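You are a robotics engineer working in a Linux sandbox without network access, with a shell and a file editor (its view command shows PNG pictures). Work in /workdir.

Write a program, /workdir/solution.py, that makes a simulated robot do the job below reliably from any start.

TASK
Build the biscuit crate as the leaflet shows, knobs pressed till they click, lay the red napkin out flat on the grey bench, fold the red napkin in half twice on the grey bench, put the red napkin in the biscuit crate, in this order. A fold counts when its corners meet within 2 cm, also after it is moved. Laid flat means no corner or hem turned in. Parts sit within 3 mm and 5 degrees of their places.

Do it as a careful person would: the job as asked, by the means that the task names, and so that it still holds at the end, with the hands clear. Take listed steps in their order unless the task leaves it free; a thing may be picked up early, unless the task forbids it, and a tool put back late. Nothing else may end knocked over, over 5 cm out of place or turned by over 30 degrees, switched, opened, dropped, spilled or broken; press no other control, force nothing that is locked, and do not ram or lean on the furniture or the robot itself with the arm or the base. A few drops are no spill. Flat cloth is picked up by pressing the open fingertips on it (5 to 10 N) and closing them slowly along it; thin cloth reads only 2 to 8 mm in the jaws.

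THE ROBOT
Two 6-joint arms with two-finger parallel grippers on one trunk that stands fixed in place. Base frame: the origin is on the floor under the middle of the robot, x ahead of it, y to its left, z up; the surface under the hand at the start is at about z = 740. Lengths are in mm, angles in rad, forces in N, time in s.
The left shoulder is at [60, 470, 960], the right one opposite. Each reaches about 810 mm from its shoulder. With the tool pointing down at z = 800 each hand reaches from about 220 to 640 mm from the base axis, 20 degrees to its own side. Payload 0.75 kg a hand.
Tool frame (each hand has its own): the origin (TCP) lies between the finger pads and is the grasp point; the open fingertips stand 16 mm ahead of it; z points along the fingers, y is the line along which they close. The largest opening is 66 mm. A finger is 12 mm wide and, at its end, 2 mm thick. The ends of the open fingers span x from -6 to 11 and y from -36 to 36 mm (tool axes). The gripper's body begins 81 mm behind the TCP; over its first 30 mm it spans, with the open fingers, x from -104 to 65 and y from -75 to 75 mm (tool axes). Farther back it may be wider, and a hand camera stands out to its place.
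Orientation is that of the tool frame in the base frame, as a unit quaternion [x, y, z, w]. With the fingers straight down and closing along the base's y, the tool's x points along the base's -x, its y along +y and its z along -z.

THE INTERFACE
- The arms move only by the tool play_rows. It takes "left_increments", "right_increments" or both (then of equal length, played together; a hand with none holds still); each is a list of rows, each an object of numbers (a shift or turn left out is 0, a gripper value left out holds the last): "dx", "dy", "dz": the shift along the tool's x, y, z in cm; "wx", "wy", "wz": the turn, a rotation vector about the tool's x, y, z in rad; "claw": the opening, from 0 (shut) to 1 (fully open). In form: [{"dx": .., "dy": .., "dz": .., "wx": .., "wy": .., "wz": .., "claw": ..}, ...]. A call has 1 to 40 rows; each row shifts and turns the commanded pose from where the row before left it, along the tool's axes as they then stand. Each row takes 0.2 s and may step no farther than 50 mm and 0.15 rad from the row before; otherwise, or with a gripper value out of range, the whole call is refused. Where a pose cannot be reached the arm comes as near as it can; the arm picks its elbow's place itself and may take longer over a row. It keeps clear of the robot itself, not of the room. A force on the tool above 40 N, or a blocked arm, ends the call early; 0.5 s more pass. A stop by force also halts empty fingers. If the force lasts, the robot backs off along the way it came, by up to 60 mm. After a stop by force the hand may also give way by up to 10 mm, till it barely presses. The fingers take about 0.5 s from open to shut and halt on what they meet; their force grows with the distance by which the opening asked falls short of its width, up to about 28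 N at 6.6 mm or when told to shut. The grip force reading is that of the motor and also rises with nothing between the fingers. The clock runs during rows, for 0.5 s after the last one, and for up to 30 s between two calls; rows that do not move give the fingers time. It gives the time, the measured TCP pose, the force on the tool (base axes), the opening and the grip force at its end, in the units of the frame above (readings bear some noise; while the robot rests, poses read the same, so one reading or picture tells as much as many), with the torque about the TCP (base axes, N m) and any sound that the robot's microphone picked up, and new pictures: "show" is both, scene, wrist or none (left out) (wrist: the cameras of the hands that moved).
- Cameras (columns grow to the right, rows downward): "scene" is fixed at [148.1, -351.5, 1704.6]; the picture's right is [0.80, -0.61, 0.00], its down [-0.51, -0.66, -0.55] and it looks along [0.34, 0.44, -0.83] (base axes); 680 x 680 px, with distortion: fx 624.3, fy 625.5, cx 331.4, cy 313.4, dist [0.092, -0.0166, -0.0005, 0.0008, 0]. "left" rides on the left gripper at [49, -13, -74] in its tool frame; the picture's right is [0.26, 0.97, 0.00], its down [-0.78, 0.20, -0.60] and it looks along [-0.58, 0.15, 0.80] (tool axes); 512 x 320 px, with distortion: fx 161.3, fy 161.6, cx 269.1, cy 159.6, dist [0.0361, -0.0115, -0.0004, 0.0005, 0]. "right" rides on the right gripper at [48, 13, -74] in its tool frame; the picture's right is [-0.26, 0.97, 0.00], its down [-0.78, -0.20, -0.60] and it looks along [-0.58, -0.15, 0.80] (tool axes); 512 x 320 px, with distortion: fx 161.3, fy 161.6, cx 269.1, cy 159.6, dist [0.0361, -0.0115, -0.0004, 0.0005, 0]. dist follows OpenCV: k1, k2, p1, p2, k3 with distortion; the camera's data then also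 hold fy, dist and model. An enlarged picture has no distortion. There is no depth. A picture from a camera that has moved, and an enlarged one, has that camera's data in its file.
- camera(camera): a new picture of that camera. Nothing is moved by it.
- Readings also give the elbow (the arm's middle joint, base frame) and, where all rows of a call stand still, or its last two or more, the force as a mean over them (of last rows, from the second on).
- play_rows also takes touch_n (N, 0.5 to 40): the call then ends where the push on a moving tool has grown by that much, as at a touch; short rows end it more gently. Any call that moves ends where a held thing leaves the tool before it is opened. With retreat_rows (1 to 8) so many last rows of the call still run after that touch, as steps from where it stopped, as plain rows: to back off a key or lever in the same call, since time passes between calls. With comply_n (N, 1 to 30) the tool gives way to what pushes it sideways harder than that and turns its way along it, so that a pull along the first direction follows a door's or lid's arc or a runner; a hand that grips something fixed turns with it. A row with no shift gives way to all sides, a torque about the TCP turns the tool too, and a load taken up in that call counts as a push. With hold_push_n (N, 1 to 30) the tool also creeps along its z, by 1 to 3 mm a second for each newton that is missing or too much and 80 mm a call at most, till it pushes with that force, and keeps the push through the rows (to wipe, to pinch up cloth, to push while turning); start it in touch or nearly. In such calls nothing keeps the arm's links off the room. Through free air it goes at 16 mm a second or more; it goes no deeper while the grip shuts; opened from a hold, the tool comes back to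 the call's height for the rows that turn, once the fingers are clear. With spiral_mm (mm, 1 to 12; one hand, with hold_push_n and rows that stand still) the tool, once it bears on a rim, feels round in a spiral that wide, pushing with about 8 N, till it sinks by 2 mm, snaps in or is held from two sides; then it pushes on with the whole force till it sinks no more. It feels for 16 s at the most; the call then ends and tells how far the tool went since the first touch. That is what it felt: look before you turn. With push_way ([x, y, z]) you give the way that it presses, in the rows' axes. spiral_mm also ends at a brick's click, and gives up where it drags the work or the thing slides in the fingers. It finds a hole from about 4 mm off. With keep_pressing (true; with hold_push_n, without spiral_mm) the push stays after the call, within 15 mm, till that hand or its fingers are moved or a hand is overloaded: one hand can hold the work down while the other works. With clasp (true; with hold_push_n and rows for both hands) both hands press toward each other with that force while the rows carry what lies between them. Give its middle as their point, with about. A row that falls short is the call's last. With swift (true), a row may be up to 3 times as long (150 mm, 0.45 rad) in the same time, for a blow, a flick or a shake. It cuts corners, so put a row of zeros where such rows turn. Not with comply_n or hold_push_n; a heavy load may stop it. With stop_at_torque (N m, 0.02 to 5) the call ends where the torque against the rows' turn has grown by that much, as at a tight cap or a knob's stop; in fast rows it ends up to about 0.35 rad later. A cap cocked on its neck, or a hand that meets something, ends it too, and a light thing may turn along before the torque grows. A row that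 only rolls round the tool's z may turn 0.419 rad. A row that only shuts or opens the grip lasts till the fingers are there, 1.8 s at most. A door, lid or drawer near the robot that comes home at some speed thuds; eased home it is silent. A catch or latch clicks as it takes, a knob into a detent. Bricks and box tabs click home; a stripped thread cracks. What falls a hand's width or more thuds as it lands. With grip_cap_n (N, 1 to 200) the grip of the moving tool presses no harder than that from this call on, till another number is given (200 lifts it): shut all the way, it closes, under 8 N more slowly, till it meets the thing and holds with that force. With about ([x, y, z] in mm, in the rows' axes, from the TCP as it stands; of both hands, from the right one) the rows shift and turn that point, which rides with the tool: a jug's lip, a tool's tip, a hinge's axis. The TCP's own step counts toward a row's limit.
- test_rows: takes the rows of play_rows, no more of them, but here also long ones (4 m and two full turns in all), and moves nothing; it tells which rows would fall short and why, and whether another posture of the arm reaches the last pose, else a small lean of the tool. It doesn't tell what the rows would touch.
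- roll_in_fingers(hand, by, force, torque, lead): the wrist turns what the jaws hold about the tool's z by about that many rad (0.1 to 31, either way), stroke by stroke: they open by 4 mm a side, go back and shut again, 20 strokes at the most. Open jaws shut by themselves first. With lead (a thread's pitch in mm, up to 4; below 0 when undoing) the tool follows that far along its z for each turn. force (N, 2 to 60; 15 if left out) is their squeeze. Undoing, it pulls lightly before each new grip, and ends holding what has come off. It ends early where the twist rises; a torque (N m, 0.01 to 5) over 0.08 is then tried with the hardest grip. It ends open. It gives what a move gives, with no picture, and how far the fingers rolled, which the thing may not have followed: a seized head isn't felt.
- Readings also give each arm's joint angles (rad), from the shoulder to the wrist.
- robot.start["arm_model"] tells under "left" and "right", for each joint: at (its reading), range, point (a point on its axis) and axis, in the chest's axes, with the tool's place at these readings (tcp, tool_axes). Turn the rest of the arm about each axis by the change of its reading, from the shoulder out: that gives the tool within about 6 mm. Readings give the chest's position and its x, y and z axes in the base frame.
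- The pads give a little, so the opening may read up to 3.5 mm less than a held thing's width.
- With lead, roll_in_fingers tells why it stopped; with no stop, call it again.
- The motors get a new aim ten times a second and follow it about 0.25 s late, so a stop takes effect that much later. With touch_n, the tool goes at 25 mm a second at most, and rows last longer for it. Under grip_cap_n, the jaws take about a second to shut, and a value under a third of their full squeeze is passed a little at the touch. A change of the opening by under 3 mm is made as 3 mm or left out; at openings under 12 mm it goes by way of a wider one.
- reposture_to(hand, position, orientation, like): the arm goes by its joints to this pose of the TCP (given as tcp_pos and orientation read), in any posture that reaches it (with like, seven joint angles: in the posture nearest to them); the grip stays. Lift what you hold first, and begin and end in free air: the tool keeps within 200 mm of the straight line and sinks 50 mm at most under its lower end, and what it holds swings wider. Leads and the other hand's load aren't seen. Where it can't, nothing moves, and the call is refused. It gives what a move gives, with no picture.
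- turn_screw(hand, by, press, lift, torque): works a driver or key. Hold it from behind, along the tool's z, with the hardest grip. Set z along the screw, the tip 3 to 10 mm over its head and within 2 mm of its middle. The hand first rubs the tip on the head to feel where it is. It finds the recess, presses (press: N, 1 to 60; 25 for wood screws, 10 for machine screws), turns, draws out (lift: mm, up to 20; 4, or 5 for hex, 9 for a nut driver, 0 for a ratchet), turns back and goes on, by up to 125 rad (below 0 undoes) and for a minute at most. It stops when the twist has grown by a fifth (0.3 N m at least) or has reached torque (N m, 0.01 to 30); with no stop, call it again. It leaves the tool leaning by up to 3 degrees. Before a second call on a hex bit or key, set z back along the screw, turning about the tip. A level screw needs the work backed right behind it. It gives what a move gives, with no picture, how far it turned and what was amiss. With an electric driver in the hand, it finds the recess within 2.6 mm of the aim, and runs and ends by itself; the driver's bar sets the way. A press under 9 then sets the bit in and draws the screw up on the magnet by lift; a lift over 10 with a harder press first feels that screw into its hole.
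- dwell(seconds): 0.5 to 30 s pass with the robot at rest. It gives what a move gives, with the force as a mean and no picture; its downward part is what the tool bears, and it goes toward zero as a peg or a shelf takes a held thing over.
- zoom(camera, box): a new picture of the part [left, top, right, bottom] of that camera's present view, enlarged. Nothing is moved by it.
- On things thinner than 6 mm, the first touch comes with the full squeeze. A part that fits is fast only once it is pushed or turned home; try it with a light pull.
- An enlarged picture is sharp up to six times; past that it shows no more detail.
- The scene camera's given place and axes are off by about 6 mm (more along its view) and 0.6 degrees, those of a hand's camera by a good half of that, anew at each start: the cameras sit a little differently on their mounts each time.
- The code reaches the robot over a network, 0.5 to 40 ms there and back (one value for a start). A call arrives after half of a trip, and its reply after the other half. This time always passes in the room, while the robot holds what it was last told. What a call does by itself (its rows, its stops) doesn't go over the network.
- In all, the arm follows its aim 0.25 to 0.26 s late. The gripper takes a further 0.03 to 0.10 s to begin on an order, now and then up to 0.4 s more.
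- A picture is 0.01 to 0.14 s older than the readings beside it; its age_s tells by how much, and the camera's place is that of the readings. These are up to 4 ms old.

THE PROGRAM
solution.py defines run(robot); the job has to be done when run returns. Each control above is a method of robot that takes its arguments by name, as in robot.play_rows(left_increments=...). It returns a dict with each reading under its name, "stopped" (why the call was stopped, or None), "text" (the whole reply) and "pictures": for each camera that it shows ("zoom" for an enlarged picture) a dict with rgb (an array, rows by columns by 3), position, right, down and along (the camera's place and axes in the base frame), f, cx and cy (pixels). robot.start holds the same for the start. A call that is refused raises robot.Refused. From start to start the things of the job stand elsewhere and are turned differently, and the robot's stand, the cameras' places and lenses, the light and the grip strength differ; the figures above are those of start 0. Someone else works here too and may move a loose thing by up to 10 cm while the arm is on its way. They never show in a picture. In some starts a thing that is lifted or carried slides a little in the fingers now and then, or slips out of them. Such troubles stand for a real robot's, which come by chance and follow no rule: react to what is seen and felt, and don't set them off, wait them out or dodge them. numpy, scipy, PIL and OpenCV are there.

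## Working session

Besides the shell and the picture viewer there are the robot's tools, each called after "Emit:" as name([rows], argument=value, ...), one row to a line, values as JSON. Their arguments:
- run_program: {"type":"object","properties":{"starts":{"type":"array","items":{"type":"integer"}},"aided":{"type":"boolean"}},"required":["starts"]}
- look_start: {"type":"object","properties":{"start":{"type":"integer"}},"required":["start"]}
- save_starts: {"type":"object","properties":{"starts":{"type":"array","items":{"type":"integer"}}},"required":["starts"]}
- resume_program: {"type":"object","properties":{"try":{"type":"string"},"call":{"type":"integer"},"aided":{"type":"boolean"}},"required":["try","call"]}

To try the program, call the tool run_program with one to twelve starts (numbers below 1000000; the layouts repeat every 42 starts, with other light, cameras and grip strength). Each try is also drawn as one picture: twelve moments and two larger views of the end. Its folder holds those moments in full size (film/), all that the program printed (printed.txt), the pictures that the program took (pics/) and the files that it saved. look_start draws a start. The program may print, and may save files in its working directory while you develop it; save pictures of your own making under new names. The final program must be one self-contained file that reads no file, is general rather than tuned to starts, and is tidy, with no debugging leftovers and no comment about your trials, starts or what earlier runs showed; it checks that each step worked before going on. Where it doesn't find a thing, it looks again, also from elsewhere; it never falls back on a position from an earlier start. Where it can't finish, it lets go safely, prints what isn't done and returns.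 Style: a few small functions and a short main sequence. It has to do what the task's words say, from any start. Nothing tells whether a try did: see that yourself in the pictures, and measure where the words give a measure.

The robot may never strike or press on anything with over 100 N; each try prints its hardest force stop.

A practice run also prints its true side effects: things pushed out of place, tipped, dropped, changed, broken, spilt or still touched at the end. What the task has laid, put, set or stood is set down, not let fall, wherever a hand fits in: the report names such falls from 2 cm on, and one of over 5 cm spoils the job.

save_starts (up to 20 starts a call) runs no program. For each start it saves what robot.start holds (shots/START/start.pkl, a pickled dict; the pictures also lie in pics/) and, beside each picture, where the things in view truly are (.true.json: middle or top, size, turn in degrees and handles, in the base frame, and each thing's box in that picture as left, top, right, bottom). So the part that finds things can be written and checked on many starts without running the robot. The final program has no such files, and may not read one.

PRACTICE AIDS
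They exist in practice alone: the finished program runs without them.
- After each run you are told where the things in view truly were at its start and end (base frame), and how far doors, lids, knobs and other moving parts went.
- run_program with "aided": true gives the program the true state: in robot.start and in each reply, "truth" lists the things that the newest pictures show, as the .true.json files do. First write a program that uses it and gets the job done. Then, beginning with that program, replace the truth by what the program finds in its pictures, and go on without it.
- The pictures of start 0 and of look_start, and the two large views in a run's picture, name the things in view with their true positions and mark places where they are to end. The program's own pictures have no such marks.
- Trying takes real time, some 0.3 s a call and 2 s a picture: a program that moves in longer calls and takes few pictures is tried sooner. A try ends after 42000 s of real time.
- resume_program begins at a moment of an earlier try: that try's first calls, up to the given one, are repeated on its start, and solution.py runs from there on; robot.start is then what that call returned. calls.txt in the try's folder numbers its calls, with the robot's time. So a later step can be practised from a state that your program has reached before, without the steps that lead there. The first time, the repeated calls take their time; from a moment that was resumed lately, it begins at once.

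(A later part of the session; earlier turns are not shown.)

```bash
cd /workdir; cat lib/a_geom.py lib/g_arm.py lib/h_cell.py lib/i_find.py
```

```text
import contextlib
import itertools

import cv2
import numpy as np
from scipy import ndimage
from scipy.linalg import block_diag
from scipy.optimize import least_squares
from scipy.spatial import ConvexHull
from scipy.spatial.transform import Rotation

BENCH = 740.0          # height of the bench top
TIP = 16.0             # the fingertips stand this far ahead of the TCP
OPENING = 66.0
X, Y, Z = np.eye(3)


class Failed(Exception):
    """A step did not work."""


# ---------------------------------------------------------------- geometry

def unit(v):
    v = np.asarray(v, float)
    return v / (np.linalg.norm(v, axis=-1, keepdims=True) + 1e-12)


def rotation(vector):
    return cv2.Rodrigues(np.asarray(vector, float))[0]


def turn(axis, degrees):
    return rotation(unit(axis) * np.radians(degrees))


def frame(p=(0, 0, 0), R=None):
    T = np.eye(4)
    T[:3, 3] = p
    if R is not None:
        T[:3, :3] = R
    return T


def inv(T):
    return frame(-T[:3, :3].T @ T[:3, 3], T[:3, :3].T)


def apply(T, points):
    return np.asarray(points, float) @ T[:3, :3].T + T[:3, 3]


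def shifted(T, by):
    return frame(T[:3, 3] + by, T[:3, :3])


def nudged(T, step):
    """T shifted by step[:3] and turned about its own origin by step[3:], both in base axes."""
    return frame(T[:3, 3] + step[:3], rotation(step[3:]) @ T[:3, :3])


def gap(A, B):
    """The step with which nudged() takes A to B."""
    return np.r_[B[:3, 3] - A[:3, 3], Rotation.from_matrix(B[:3, :3] @ A[:3, :3].T).as_rotvec()]


def heading(v):
    return float(np.degrees(np.arctan2(v[1], v[0])))


def wrap(degrees, period=360.0):
    return (degrees + period / 2) % period - period / 2


def level(degrees):
    return turn(Z, degrees)[:, 0]


def pointing_down(yaw=0.0, lean=0.0, toward=0.0):
    """Tool axes with the fingers down, turned by yaw, then leaning so that they point toward a heading."""
    return turn(np.cross(level(toward), Z), lean) @ turn(Z, yaw) @ np.diag([-1.0, 1.0, -1.0])


# ---------------------------------------------------------------- arms

UPPER, FOREARM, HAND, ELBOW_OFFSET = 305.85, 300.0, 199.8, 0.196
FLANGE = np.array([[0.0, 0, 1], [0, 1, 0], [-1, 0, 0]])
LIMITS = np.array([[-2.9, 2.9], [-1.7, 1.19], [0.5, 2.9], [-2.9, 2.9], [-1.65, 2.05], [-2.9, 2.9]])
SLACK = 10.0
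EASY = np.array([0, 0, 0, 0, 1.0, 0])
STIFFNESS = np.array([200, 200, 200, 60, 60, 60]) * 1e3      # N mm / rad
HAND_BOXES = (((-26, 26), (-79, 79), (-98, -70)), ((20, 69), (-35, 35), (-95, -64)),      # the hand's body in tool axes, with a margin
              ((-122, -22), (-28, 28), (-140, -88)), ((-45, 45), (-45, 45), (-250, -98)))
HAND_CORNERS = np.vstack([block(*box) for box in HAND_BOXES])
HAND_BALLS = np.array([[-87, 0, -116, 41], [-2, -26, -75, 62], [-2, 26, -75, 62], [41, 0, -86, 36], [0, 0, -172, 53]])


def links(q):
    """Elbow, wrist and tool pose at the joint angles q, from the shoulder."""
    waist = rotation(q[0] * Z)
    fore = waist @ rotation((q[1] + q[2] - np.pi / 2) * Y) @ rotation(q[3] * X)
    R = fore @ rotation(q[4] * Y) @ rotation(q[5] * X) @ FLANGE
    elbow = UPPER * waist @ [np.sin(q[1] + ELBOW_OFFSET), 0, np.cos(q[1] + ELBOW_OFFSET)]
    wrist = elbow + FOREARM * fore[:, 0]
    return elbow, wrist, frame(wrist + HAND * R[:, 2], R)


def angles(T, near):
    """Joint angles for a tool pose (from the shoulder), the wrist's as near as can be to `near`."""
    w = T[:3, 3] - HAND * T[:3, 2]
    span = np.linalg.norm(w)
    bend = np.arccos(np.clip((span ** 2 - UPPER ** 2 - FOREARM ** 2) / (2 * UPPER * FOREARM), -1, 1))
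    q = [np.arctan2(w[1], w[0]),
         np.arccos(w[2] / span) - np.arctan2(FOREARM * np.sin(bend), UPPER + FOREARM * np.cos(bend)) - ELBOW_OFFSET,
         bend + ELBOW_OFFSET]
    rest = (rotation(q[0] * Z) @ rotation((q[1] + q[2] - np.pi / 2) * Y)).T @ T[:3, :3] @ FLANGE.T
    a, b, c = np.arctan2(rest[1, 0], -rest[2, 0]), np.arccos(np.clip(rest[0, 0], -1, 1)), np.arctan2(rest[0, 1], rest[0, 2])
    wrists = [near[3:] + wrap(np.array(v) - near[3:], 2 * np.pi) for v in ((a, b, c), (a + np.pi, -b, c + np.pi))]
    return np.r_[q, min(wrists, key=lambda v: np.abs(v - near[3:]) @ [1, 1, 0.3])]


def off_trunk(q):
    """How far the hand, as balls (middle and radius), stays from the trunk and from the foot of its arm."""
    x, y, z = apply(links(q)[2], HAND_BALLS[:, :3]).T
    outside = (x - 109, z + 135), (np.hypot(x, y) - 103, z + 81), (np.hypot(x, y) - 74, z + 37)
    return (np.linalg.norm(np.maximum(outside, 0), axis=1) - HAND_BALLS[:, 3]).min()


def lags(q):
    """How far friction and weight hold each joint back while its reading rises, and while it falls."""
    lifting = 0.65 + 0.004 * np.hypot(*links(q)[1][:2])
    return np.radians([[-0.12, 0.25, 0.0, -0.15, -0.25, -0.15], [0.12, lifting, 0.7, 0.15, 0.25, 0.15]])


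def line(start, *stops, step=25.0):
    """Poses along straight lines from the start through the stops."""
    path = [start]
    for T in stops:
        A, d = path[-1], gap(path[-1], T)
        n = int(np.ceil(max(np.linalg.norm(d[:3]) / step, np.linalg.norm(d[3:]) / min(0.1, step / 150), 0.5)))
        path += [nudged(A, d * (i + 1) / n) for i in range(n)]
    return path[1:]


def stop_in(reply):
    """Why a call ended early, if it did."""
    return reply["stopped"] or ("out of reach" if "out of reach" in reply["text"] else None)


class Arm:
    """One arm. pose is where the tool truly is, goal where it was last sent, aim what the motors were told for that."""

    def __init__(self, robot, side):
        self.robot, self.side, self.camera = robot, side, Camera(robot, side)
        self.signs = np.array([-1, 1, 1, -1, 1, -1]) if side == "left" else np.ones(6)
        self.shoulder = np.add(robot.start["chest position"], robot.start["arm_model"][side]["point"][1])
        self.errors = np.zeros(15)       # of the joints' zeros, of the shoulder's place, and of the camera's mount
        self.sightings, self.clicks = [], 0
        self.read(robot.start)
        self.goal, self.q, self.aim, self.way = self.pose, self.joints, self.told(self.joints), np.ones(6)
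        self.at, self.trim = self.joints, np.zeros(6)
        self.inner = 1                   # which finger, by the tool's y, is on the side of the cloth that the hand holds
        self.wall = 618.0                # the room's left wall lies beyond this
        self.mount = inv(self.aim) @ self.camera.first.eye

    def read(self, reply):
        get = lambda name: np.array(reply[f"{self.side}_{name}"], float)
        told = frame(get("tcp_pos") - self.shoulder, Rotation.from_quat(get("orientation")).as_matrix())
        self.joints = angles(told, np.delete(get("joint angles"), 2) * self.signs)
        self.width, self.squeeze = float(get("width")), float(get("grasp_force"))
        self.force = get("wrist_force") #D
        self.stopped, self.clock = stop_in(reply), reply["clock"]
        self.clicks += any(line.startswith("heard") and ("snap" in line or "click" in line) for line in reply["text"].splitlines())

    @property
    def pose(self):
        return self.forward(self.joints, self.errors)

    def bones(self, q):
        """Points along the upper arm, the forearm and the hand."""
        elbow, wrist, tool = links(q)
        return np.linspace([0 * Z, elbow, wrist], [elbow, wrist, tool[:3, 3]], 16, axis=1) + self.shoulder

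    def told(self, q):
        return shifted(links(q)[2], self.shoulder)

    def forward(self, q, errors):
        return shifted(links(q + errors[:6])[2], self.shoulder + errors[6:9])

    def posture(self, T, near=EASY, slack=0.0):
        """The joint readings at which the tool truly is at T; None where it is out of reach.
        Plans keep a margin, of which a move may use some (slack, mm) for its corrections."""
        q = angles(shifted(T, -self.shoulder - self.errors[6:9]), near) - self.errors[:6]
        x, y, z = apply(T, HAND_CORNERS).T
        by_shelf, by_leaflet = (x > 500) & (y < -540 - slack), (y > -190) & (z < 1020) & (x > 655 + slack + 0.45 * (z - BENCH))
        clear = y.max() < self.wall + slack and not np.any(by_shelf | by_leaflet)
        within = np.all(np.abs(q - LIMITS.mean(1)) < np.ptp(LIMITS, axis=1) / 2 + 0.012 * slack)
        return q if clear and within and (x.min() > 220 or off_trunk(q) > 6 - 2 * slack) else None

    def postures(self, path, q, slack=0.0):
        """The joint readings along a path that begins next to q; None where the arm cannot follow it."""
        found = [q]
        for T in path:
            found.append(self.posture(T, found[-1], slack))
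            if found[-1] is None or np.abs(found[-1] - found[-2]).max() > 0.6:
                return None
        return found[1:]

    # the camera on the hand

    def joints_of(self, picture):
        return angles(shifted(picture.eye @ inv(self.mount), -self.shoulder), self.joints)

    def eye(self, q, errors=None):
        errors = self.errors if errors is None else errors
        return self.forward(q, errors) @ nudged(self.mount, errors[9:])

    def learn(self, q, eye):
        """Takes in where the camera was found to be at these joint readings, and works out the arm's errors anew."""
        noise = eye.doubt + np.diag(np.repeat([0.3, 0.001], 3)) ** 2
        self.sightings.append((q, eye.T, np.linalg.cholesky(np.linalg.inv(noise)).T))
        usual = np.r_[np.radians([1, 0.7, 0.7, 3, 3, 3]), 5, 5, 3, 4, 4, 4, np.radians([0.35] * 3)]
        misses = lambda x: np.concatenate([x] + [w @ gap(self.eye(q, x * usual), T) for q, T, w in self.sightings])
        self.errors = least_squares(misses, self.errors / usual, loss="soft_l1", f_scale=3).x * usual

    # moving

    def aim_for(self, q, lead=True):
        """What to tell the motors for these readings."""
        if lead:
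            moves = np.abs(q - self.at) > 0.0015
            self.way, self.at = np.where(moves, np.sign(q - self.at), self.way), np.where(moves, q, self.at)
        self.q = q
        return self.told(q - np.where(self.way > 0, *lags(q)) + self.trim)

    def aims(self, path, lead):
        postures = self.postures(path, self.q, SLACK)
        if postures is None:
            raise Failed(f"the {self.side} arm cannot reach {path[-1][:3, 3].round()}")
        return [self.aim] + [self.aim_for(q, lead) for q in postures]

    def took(self, reply, path, aims):
        """Notes a reply. After a stop the aim is about where the tool is."""
        self.read(reply)
        self.goal, self.aim = path[-1], aims[-1]
        if self.stopped:
            self.goal, self.q, self.aim, self.trim = self.pose, self.joints, self.told(self.joints - lags(self.joints).mean(0)), np.zeros(6)
        self.at = np.where(np.abs(self.joints - self.at) > 0.009, self.joints, self.at)

    def play(self, path, width=None, lead=True, **options):
        return play({self: path}, width, lead, **options)

    def move(self, *stops, step=25.0, rest=0, **options):
        path = line(self.goal, *stops, step=step)
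        return self.play(path + path[-1:] * rest, **options)

    def grip(self, width, rows=3, **options):
        self.play([self.goal] * rows, width, **options)

    def settle(self):
        """Reads the arm anew, and from now on allows for what its joints have fallen short by."""
        self.read(self.robot.dwell(seconds=0.5))
        self.trim += 0.5 * np.clip(self.q - self.joints, -0.008, 0.008)

    def relax(self, rows=2):
        """Stops pushing on whatever the tool touches."""
        self.play(line(self.goal, self.pose, step=6) + [self.pose] * rows, lead=False)

    def leaning(self, force):
        """The aim at which the tool, which rests on something, pushes on it with this force."""
        slopes = np.array([gap(links(self.q)[2], links(self.q + 1e-4 * d)[2])[:3] / 1e-4 for d in np.eye(6)])
        self.trim = slopes @ force / STIFFNESS
        return self.aim_for(self.q, False)

    def lean_on(self, force):
        aims = [self.aim] + line(self.aim, self.leaning(force), step=2.5)
        return send({self: [self.goal]}, {self: aims + aims[-1:]})

    def rise(self, height, step=25.0):
        """Goes straight up as far as the arm can, and the rest of the way by raising its upper arm."""
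        path = [self.goal] + line(self.goal, shifted(self.goal, max(height - self.goal[2, 3], 0) * Z), step=step)
        while len(path) > 1 and self.postures(path, self.q, SLACK) is None:
            path.pop()
        q = (self.postures(path, self.q, SLACK) or [self.q])[-1]
        while path[-1][2, 3] < height - 3 and q[1] > LIMITS[1, 0]:
            q = q - [0, step / 600, 0, 0, 0, 0]
            path.append(self.forward(q, self.errors))
        self.play(path[1:] or path)

    def off_wall(self, T, q):
        """A pose next to T with room for the hand to turn, and its posture; None if T has that room."""
        short = max(T[1, 3], (T[:3, 3] - HAND * T[:3, 2])[1]) + 135 - self.wall
        postures = self.postures(line(T, shifted(T, -short * Y)), q) if short > 0 else None
        return postures and (shifted(T, -short * Y), postures[-1])

    def swing(self, T, q=None):
        """Goes to T by the joints, through free air."""
        q = self.posture(T) if q is None else q
        if q is None:
            raise Failed(f"the {self.side} arm cannot reach {T[:3, 3].round()}")
        leaving, coming = self.off_wall(self.goal, self.q), self.off_wall(T, q)
        if leaving:
            self.move(leaving[0])
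        self.reposture(*(coming or (T, q)))
        if coming:
            self.move(T)

    def reposture(self, T, q):
        """One move by the joints or, where the robot finds no way at once, several that turn the wrist high over the bench."""
        if not self.by_joints(T, q):
            for wrist in np.linspace(self.joints[3:], q[3:], 5):
                high = np.r_[0.6 * self.signs[0], -0.1, 1.9, wrist]
                self.by_joints(self.forward(high, self.errors), high)
            if not self.by_joints(T, q):
                raise Failed(f"the {self.side} arm finds no way to {T[:3, 3].round()}")

    def by_joints(self, T, q):
        before, self.trim = (self.q, self.at, self.way), np.zeros(6)
        aim = self.aim_for(q)
        try:
            self.took(self.robot.reposture_to(
                hand=self.side, position=aim[:3, 3].tolist(), orientation=Rotation.from_matrix(aim[:3, :3]).as_quat().tolist(),
                like=np.insert(q * self.signs, 2, 0).tolist()), [T], [aim])
        except self.robot.Refused as reason:
            log('   REFUSED swing', self.side, self.joints, q, str(reason)[:90])
            self.q, self.at, self.way = before
            return False
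        return True


def play(paths, width=None, lead=True, **options):
    """Plays a path for one arm, or equally long ones for both. True if it ran to its end."""
    return send(paths, {arm: arm.aims(path, lead) for arm, path in paths.items()}, width, **options)


def send(paths, aims, width=None, **options):
    count = len(next(iter(aims.values()))) - 1
    rows = {arm: [] for arm in paths}
    for i, opening in enumerate(np.broadcast_to(width, count)):
        steps = {arm: gap(poses[i], poses[i + 1]) for arm, poses in aims.items()}
        parts = int(max(max(np.linalg.norm(d[:3]) / 48, np.linalg.norm(d[3:]) / 0.145) for d in steps.values())) + 1
        for (arm, d), k in itertools.product(steps.items(), range(parts)):
            axes = nudged(aims[arm][i], d * k / parts)[:3, :3]
            row = dict(zip(("dx", "dy", "dz", "wx", "wy", "wz"), (np.r_[d[:3] @ axes / 10, d[3:] @ axes] / parts).round(7).tolist()))
            rows[arm].append(row if opening is None else dict(row, claw=float(opening) / OPENING))
    first = next(iter(paths))
    for i in range(0, len(rows[first]), 40):
        reply = first.robot.play_rows(**{arm.side + "_increments": rows[arm][i:i + 40] for arm in paths}, **options)
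        if stop_in(reply):
            break
    for arm, path in paths.items():
        arm.took(reply, path, aims[arm])
    return not stop_in(reply)


# ---------------------------------------------------------------- looking

CLOSE = (3, 1.5, 0.8, 0.6)               # how far (mm) the rounds of a fit look for an edge
NEAR = (8, 5) + CLOSE
FAR = (30, 20, 12) + NEAR
PATIENCE = 7000.0                        # seconds after which nothing is begun anew


class Cell:
    """The robot, and what is known of the things on the bench."""

    def __init__(self, robot):
        self.robot = robot
        self.arms = self.left, self.right = Arm(robot, "left"), Arm(robot, "right")
        self.scene = Camera(robot, "scene")
        self.scene_eye = self.scene.first.eye
        self.things, self.base, self.rack = [], None, None
        self.watcher = self.right        # the arm whose camera is on the crate
        self.chance = np.random.default_rng(0)     # varies the way of a renewed attempt
        self.missed = []                 # places where the napkin has just not been got hold of
        self.built = {}                  # the parts on the base, each with its place in the base's frame

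    def has_time(self):
        return max(arm.clock for arm in self.arms) < PATIENCE

    def place_crate(self, T):
        self.base.T = T
        for part, place in self.built.items():
            part.T = T @ place

    def views(self, regions, arms=(), scene=True, trust=1.0):
        """Enlarged pictures of each region (a set of points), each with a Guess of its camera."""
        views = []
        if scene:
            eye = Guess(self.scene_eye, None, 0.3 * trust, 0.02 * trust)
            views += [(self.scene.shoot(self.scene.box_round(points, eye.T)), eye) for points in regions]
        for arm in arms:
            pictures = [arm.camera.shoot(arm.camera.box_round(points, arm.eye(arm.joints))) for points in regions]
            eye = Guess(arm.eye(arm.joints_of(pictures[len(pictures) // 2])), None, trust, 0.15 * trust)
            views += [(picture, eye) for picture in pictures]
        return views

    def fit(self, views, things, reaches=NEAR):
        fit(views, things, [t for t in self.things if t not in things], reaches)


def aimed(arm, target, distance, bearing, elevation, roll=0.0, off=25.0):
    """The tool pose from which the hand's camera sees the target clear of the fingers."""
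    sight = -(np.cos(np.radians(elevation)) * level(bearing) + np.sin(np.radians(elevation)) * Z)
    right = unit(np.cross(Z, sight))
    axes = np.column_stack([right, np.cross(sight, right), sight]) @ turn(Z, roll) @ turn(X, -off)
    return frame(target - distance * sight, axes) @ inv(arm.mount)


def park(*arms):
    for arm in arms:
        T = frame([250, 470 if arm.side == "left" else -450, 1020], pointing_down())
        if not np.allclose(arm.goal, T):
            arm.swing(T)


def clear_view(cell, middle):
    """Takes the hands to where they hide least of a place from the scene camera."""
    arm, eye = cell.right, cell.scene_eye[:3, 3]
    sights = unit(np.r_[middle[:2], BENCH] + block(*[np.linspace(-210, 210, 11)] * 2, [0]) - eye)

    def hidden(T):
        body = arm.bones(arm.posture(T)).reshape(-1, 3) - eye
        return np.mean(np.linalg.norm(np.cross(sights[:, None], body), axis=-1).min(1) < 65)

    park(*cell.arms)
    rest = min(arm.goal, frame([230, -620, 950], pointing_down(-40)), frame([760, -450, 930], pointing_down(0, 50)), key=hidden)
    if rest is not arm.goal:
        arm.swing(rest)


def calibrate(cell, arm, base):
    """Finds the errors of an arm's readings by looking at the crate's base from several sides."""
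    side = 1 if arm.side == "left" else -1
    for distance, turned, elevation, roll in ((300, 0, 55, 0), (260, 35, 65, 50), (300, -30, 45, -40), (240, 20, 80, -50),
                                              (360, 30, 40, 10), (260, -15, 60, 60), (330, 0, 70, 0)):
        target = base.T[:3, 3] + 30 * Z
        T = aimed(arm, target, distance, heading(arm.shoulder - target) + side * turned, elevation, side * roll)
        if arm.posture(T) is None:
            continue
        arm.swing(T)
        arm.grip(OPENING, 1)
        base.expect(base.T)
        picture = arm.camera.shoot()
        eye = Guess(arm.eye(arm.joints_of(picture)), None, 10, 4)
        cell.fit([(picture, eye)], [base], (30,) + FAR)
        pictures = [arm.camera.shoot(arm.camera.box_round(apply(base.T, block(xs, ys, [0, 80])), eye.T, 0))
                    for xs in ((-140, -40), (40, 140)) for ys in ((-140, -40), (40, 140))]
        cell.fit([(picture, eye) for picture in pictures], [base], CLOSE)
        log('cal', arm.side, base.matched, base.seen, gap(eye.prior, eye.T)[:3], np.degrees(gap(eye.prior, eye.T)[3:]))
        if base.share > 0.45:
            arm.learn(arm.joints_of(pictures[2]), eye)
    log('errors', np.degrees(arm.errors[:6]), arm.errors[6:12])


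# ---------------------------------------------------------------- finding the parts

KIT = ((GREEN, -90, 8), (CREAM, -55, 8), (RED, -20, 8), (GREEN, 15, 8), (RAIL, 53, 20), (RAIL, 96, 20))   # as they stand on their board


def survey(cell):
    """Finds the base and the board of parts, and with them the scene camera's true place."""
    clear_view(cell, (450, 90))
    picture = cell.scene.shoot()
    base = Guess(frame([450, 100, BENCH]), BASE)
    parts = [Guess(frame([475, 400 + y, BENCH + z]), shape) for shape, y, z in KIT]
    rack = Guess(parts[1].T @ frame(17.5 * Y), RACK)
    scores = search(picture, picture.eye, [base], 250, range(-45, 45, 3)), search(picture, picture.eye, parts + [rack], 220, range(-30, 31, 3))
    cell.things = [base, *parts, rack]
    views = cell.views([base.corners, np.vstack([p.corners for p in parts])], trust=25)
    for reaches in (NEAR, CLOSE):
        base.expect(base.T, (8, 8, 0), (0, 0, 3))
        for part in parts:
            part.expect(part.T, (8, 8, 0), (0.2, 0, 2))
        cell.fit(views, [base, *parts], reaches)
    rack.T = parts[1].T @ frame(17.5 * Y)
    cell.scene_eye = views[0][1].T
    draw('survey', views, cell.things[:-1], cell.things)
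    log('survey', *scores, [round(t.share, 2) for t in cell.things], deg(gap(views[0][1].prior, views[0][1].T)))
    cell.base, cell.rack = base, rack
    cell.left.wall = max(cell.left.wall, parts[-1].T[1, 3] + 100)
    park(cell.right)
    return parts
```

```bash
cd /workdir; cat mock.py lk.py t27.py t29.py; cat strip.py; cat lg.sh; cat exp/d_away.py
```

```text
exec(open('lk.py').read())
P={}; ORACLE=[None]; CLOCK=[0,0]
for _n in ('draw','draw_look','rep','nap','gaps','peek','snap','checkpoint'): globals()[_n]=lambda *a,**k:None
deg=lambda g: np.r_[g[:3], np.degrees(g[3:])]
class Mock:
    class Refused(Exception): pass
    def __init__(s, n=3):
        s.start=pickle.load(open(f'shots/{n}/start.pkl','rb')); s.t=0.0; s.w={'left':66.,'right':66.}
    def bind(s, cell): s.cell=cell; s.T={a.side:a.aim.copy() for a in cell.arms}
    def reply(s):
        r=dict(stopped=None,text='',clock=s.t)
        for a in s.cell.arms:
            T=s.T[a.side]; q=angles(shifted(T,-a.shoulder),a.q)+lags(a.q).mean(0); T=a.told(q)
            r.update({a.side+'_tcp_pos':T[:3,3],a.side+'_orientation':Rotation.from_matrix(T[:3,:3]).as_quat(),a.side+'_joint angles':np.insert(q*a.signs,2,0),a.side+'_width':s.w[a.side],a.side+'_grasp_force':1.5,a.side+'_wrist_force':[0,0,0]})
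        return r
    def play_rows(s,**k):
        for side in s.T:
            for row in k.get(side+'_increments',[]):
                s.T[side]=s.T[side]@frame(10*np.array([row['dx'],row['dy'],row['dz']]),rotation([row['wx'],row['wy'],row['wz']]))
                assert 0<=row.get('claw',0)<=1
                s.w[side]=row.get('claw',s.w[side]/66)*66 or 5
        s.t+=0.5+0.2*max(len(v) for a,v in k.items() if 'incr' in a); return s.reply()
    def reposture_to(s,hand,position,orientation,like): s.T[hand]=frame(position,Rotation.from_quat(orientation).as_matrix()); s.t+=2; return s.reply()
    def dwell(s,seconds): s.t+=seconds; return s.reply()
def fresh(n=3):
    r=Mock(n); c=Cell(r); r.bind(c); c.base=Guess(CRATE_ASIDE,BASE); c.things=[c.base]
    for sh,x,y in ((CREAM,1,0),(RED,-1,0),(GREEN,0,1),(GREEN,0,-1),(RAIL,0,1),(RAIL,0,-1)):
        t=Guess(np.eye(4),sh); c.things.append(t); c.built[t]=frame([x*PITCH,y*PITCH,POST_TOP if sh is RAIL else FLOOR],turn(Z,90*x))
    for x in (-PITCH,PITCH):
        for y in (-PITCH,PITCH): t=Guess(np.eye(4),KNOB); c.things.append(t); c.built[t]=frame([x,y,POST_TOP+8])
    c.place_crate(CRATE_ASIDE); c.room_over=relief(c.things); park(*c.arms); return c
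exec(open('fake.py').read())
def load_look(f, floor=0):
    d = pickle.load(open(f,'rb')); e = d['eye']
    pic = Picture(dict(rgb=d['rgb'], f=d['f'], cx=d['centre'][0], cy=d['centre'][1], right=e[:3,0], down=e[:3,1], along=e[:3,2], position=e[:3,3]), d['white'])
    return Look([], pic, e, floor), d
def top(look, middle, h, n=600, marks=(), floor=0):
    xs = middle[0] + np.linspace(h, -h, n); ys = middle[1] + np.linspace(h, -h, n)
    Pp = np.stack(np.broadcast_arrays(xs[:, None], ys[None, :], 741.+floor), -1)
    im = cv2.remap(look.picture.rgb, (look.picture.project(Pp, look.eye) - 0.5).astype(np.float32), None, cv2.INTER_LINEAR)
    px = lambda p: (int((middle[1] + h - p[1]) * (n - 1) / (2 * h)), int((middle[0] + h - p[0]) * (n - 1) / (2 * h)))
    for pts, col in marks:
        for p in pts: cv2.circle(im, px(p), 3, col, -1 if len(pts) < 70 else 1)
    return im[..., ::-1].copy()
exec(open('mock.py').read())
import glob, traceback
def tryit(name, f):
    c=fresh()
    t=c.robot.t
    try: r=f(c); print('OK', name, round(c.robot.t-t), r if not isinstance(r,np.ndarray) else '')
    except Exception as e: print('FAIL', name, repr(e)); traceback.print_exc(limit=-3) if not isinstance(e,Failed) else None
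rng=np.random.default_rng(1)
def tips_(dx=0,dy=0,a=0):
    m=FLAT_AT.mean(0); return (FLAT_AT-m)@turn(Z,a).T*[0.95,0.95,1]+m+[dx,dy,0]
for h in HEMS:
    for d in ((0,0,0),(35,35,10),(-20,-35,-10),(60,0,0)):
        tryit(('stretch',h,d), lambda c: stretch(c, tips_(*d), h))
        tryit(('pull',h,d), lambda c: pull_ends(c, tips_(*d), h, FLAT_AT[h]))
for i in range(4):
    for k in (1,0.6):
        t=tips_(); tryit(('smooth',i,k), lambda c: smooth(c,t,t.mean(0)+k*(t[i]-t.mean(0))))
        tryit(('smooth mid',i,k), lambda c: smooth(c,t,t.mean(0)+k*((t[i]+t[(i+1)%4])/2-t.mean(0))))
def f1(c,d):
    t=tips_(*d); m=t.mean(0); t=(t-m)/[0.95,0.95,1]+m
    pinch_middle(c,t,1); lay_double(c,1)
for d in ((0,0,0),(39,39,13),(39,-39,-13),(-39,39,-13),(-39,-39,13),(39,39,-13),(39,-39,13)):
    tryit(('fold1',d), lambda c: f1(c,d))
def f2(c,d):
    m=STRIP_AT[:3,3]+[d[0],d[1],0]; t=m+(DIAGONALS*[SIDE/2,SIDE/4,0])@turn(Z,d[2]).T
    pinch_middle(c,t,2); lay_double(c,2)
for d in ((0,0,0),(39,24,13),(39,-54,-13),(-39,24,-13),(-39,-54,13),(39,24,-13),(39,-54,13)):
    tryit(('fold2',d), lambda c: f2(c,d))
for x in (410,430,450):
    tryit(('turn',x), lambda c: turn_strip(c, [x,0,741]+DIAGONALS*[SIDE/4,SIDE/2,0]))
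def lo(c):
    t=tips_()
    hems={c.left:(t[3]+[29,0,0],-90), c.right:(t[0]+[29,0,0],90)}
    for a,h in hems.items():
        cost,st,a.inner=footing(c,a,h[0],h[1],46); swing_over(a,posed(st),HOVER)
    lay_out(c)
tryit('layout',lo)
for a in (33,-33,40):
    t=tips_(); tryit(('smooth a',a), lambda c: smooth(c,t,t.mean(0)+170*level(a)))
exec(open('mock.py').read())
import glob, traceback, re
logs=[]; log=lambda *a: logs.append(a)
for f in sorted(glob.glob('runs/09[79]_*/v*_look.pkl')):
    d=pickle.load(open(f,'rb'))
    if d['half']<250: continue
    look,d=load_look(f)
    if look.area<0.93*SIDE**2: continue
    logs.clear(); r=lies_flat(look)
    c=int(f.split('/v')[1][:4]); t=[l for l in open(f.split('/v')[0]+'/log.txt') if ' NAP ' in l and int(re.search(r'#(\d+)',l).group(1))>=c]
    if len(logs)>1 and t:
        C=np.array(eval(re.search(r'\[\[.*\]\]',t[0]).group(0))); print(f[5:-9], r, np.round(logs[-1][1::2],1), np.linalg.norm(C-np.roll(C,1,0),axis=1).round(), t[0].split()[-2:])
"""Builds the final file from lib/, leaving out the development lines."""
import ast, glob, re, sys
src = ''.join(open(f).read() for f in sorted(glob.glob('/workdir/lib/[a-z]_*.py')))
DEV = {'log', 'draw', 'draw_look', 'rep', 'nap', 'gaps', 'peek', 'snap', 'checkpoint', 'zoomed'}
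drop = set()
for node in ast.walk(ast.parse(src)):
    if isinstance(node, ast.Expr) and isinstance(node.value, ast.Call) and getattr(node.value.func, 'id', '') in DEV:
        drop |= set(range(node.lineno, node.end_lineno + 1))
out = ''.join(l for i, l in enumerate(src.splitlines(True), 1) if i not in drop and not l.rstrip().endswith('#D'))
ast.parse(out)
open(sys.argv[1], 'w').write(out)
print(len(out.splitlines()), 'lines; left over:', re.findall(r'\b(?:%s|P|CLOCK|ORACLE|Spy|deg)[(\[.]' % '|'.join(DEV), out))
#!/bin/bash
# lg.sh dir 'exclude regex'
grep -vE "cal |plan|edges|errors|CHECKP${2:+|$2}" $1/log.txt | sed 's/play_rows stopped in//; s/; the commanded.*//; s/(the readings are from after the stop)//; s/np.float64//g; s/np.int64//g; s/array//g; s/\(\.[0-9]\)[0-9]\{4,\}/\1/g' | cut -c1-160
PEEK[0] = True
for rnd in range(P.get('rounds', 1)):
    look = find_napkin(cell, (455, 0), 260); tips = look.tips(); box = look.box()
    nap(robot, 'round'); log('flaws', flaws(look))
    along = unit(tips[3] - tips[0]); inward = heading(along) - 90; d = P.get('depth', 30)
    if P.get('mode', 'near') == 'near':
        hems = {L: (tips[3] - P.get('inset', 29) * along, inward), R: (tips[0] + P.get('inset', 29) * along, inward)}
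    else:
        hems = {L: (tips[3] + 29 * level(inward), inward - 90), R: (tips[0] + 29 * level(inward), inward + 90)}
    if not (scoop(cell, hems, d, 1, {L: 1, R: -1} if P.get('mode', 'near') == 'near' else None) and got_hold(L, R)): log('missed'); continue
    span = np.linalg.norm((stance_of(L) - stance_of(R))[:2]) + 2
    inwards = abreast(cell)
    def go(*stops, **k):
        glide({arm: [holding(arm, [x, side_of(arm) * span / 2, BENCH + up], inw, tipped(X, lean)) for x, up, lean in stops] for arm, inw in inwards.items()}, **k)
    go((330, 150, 0), (340, 345, 0), (210, 345, 0), step=24, rest=2)
    nap(robot, '!hang')
    go((210, 150, 0), (260, 80, 0), step=18)
    nap(robot, '!edge')
    go((400, 45, 0), (540, 34, P.get('lean', 0)), (P.get('end', 592), P.get('low', 24), P.get('lean', 0)), step=14)
    peek([L, R], 'down'); nap(robot, 'down')
    if P.get('release') == 'roll': roll_out([L, R], 0, P.get('far', 28))
    else: let_go(L, R)
look = find_napkin(cell, (455, 0), 260); nap(robot, 'round'); log('flaws', flaws(look))
```

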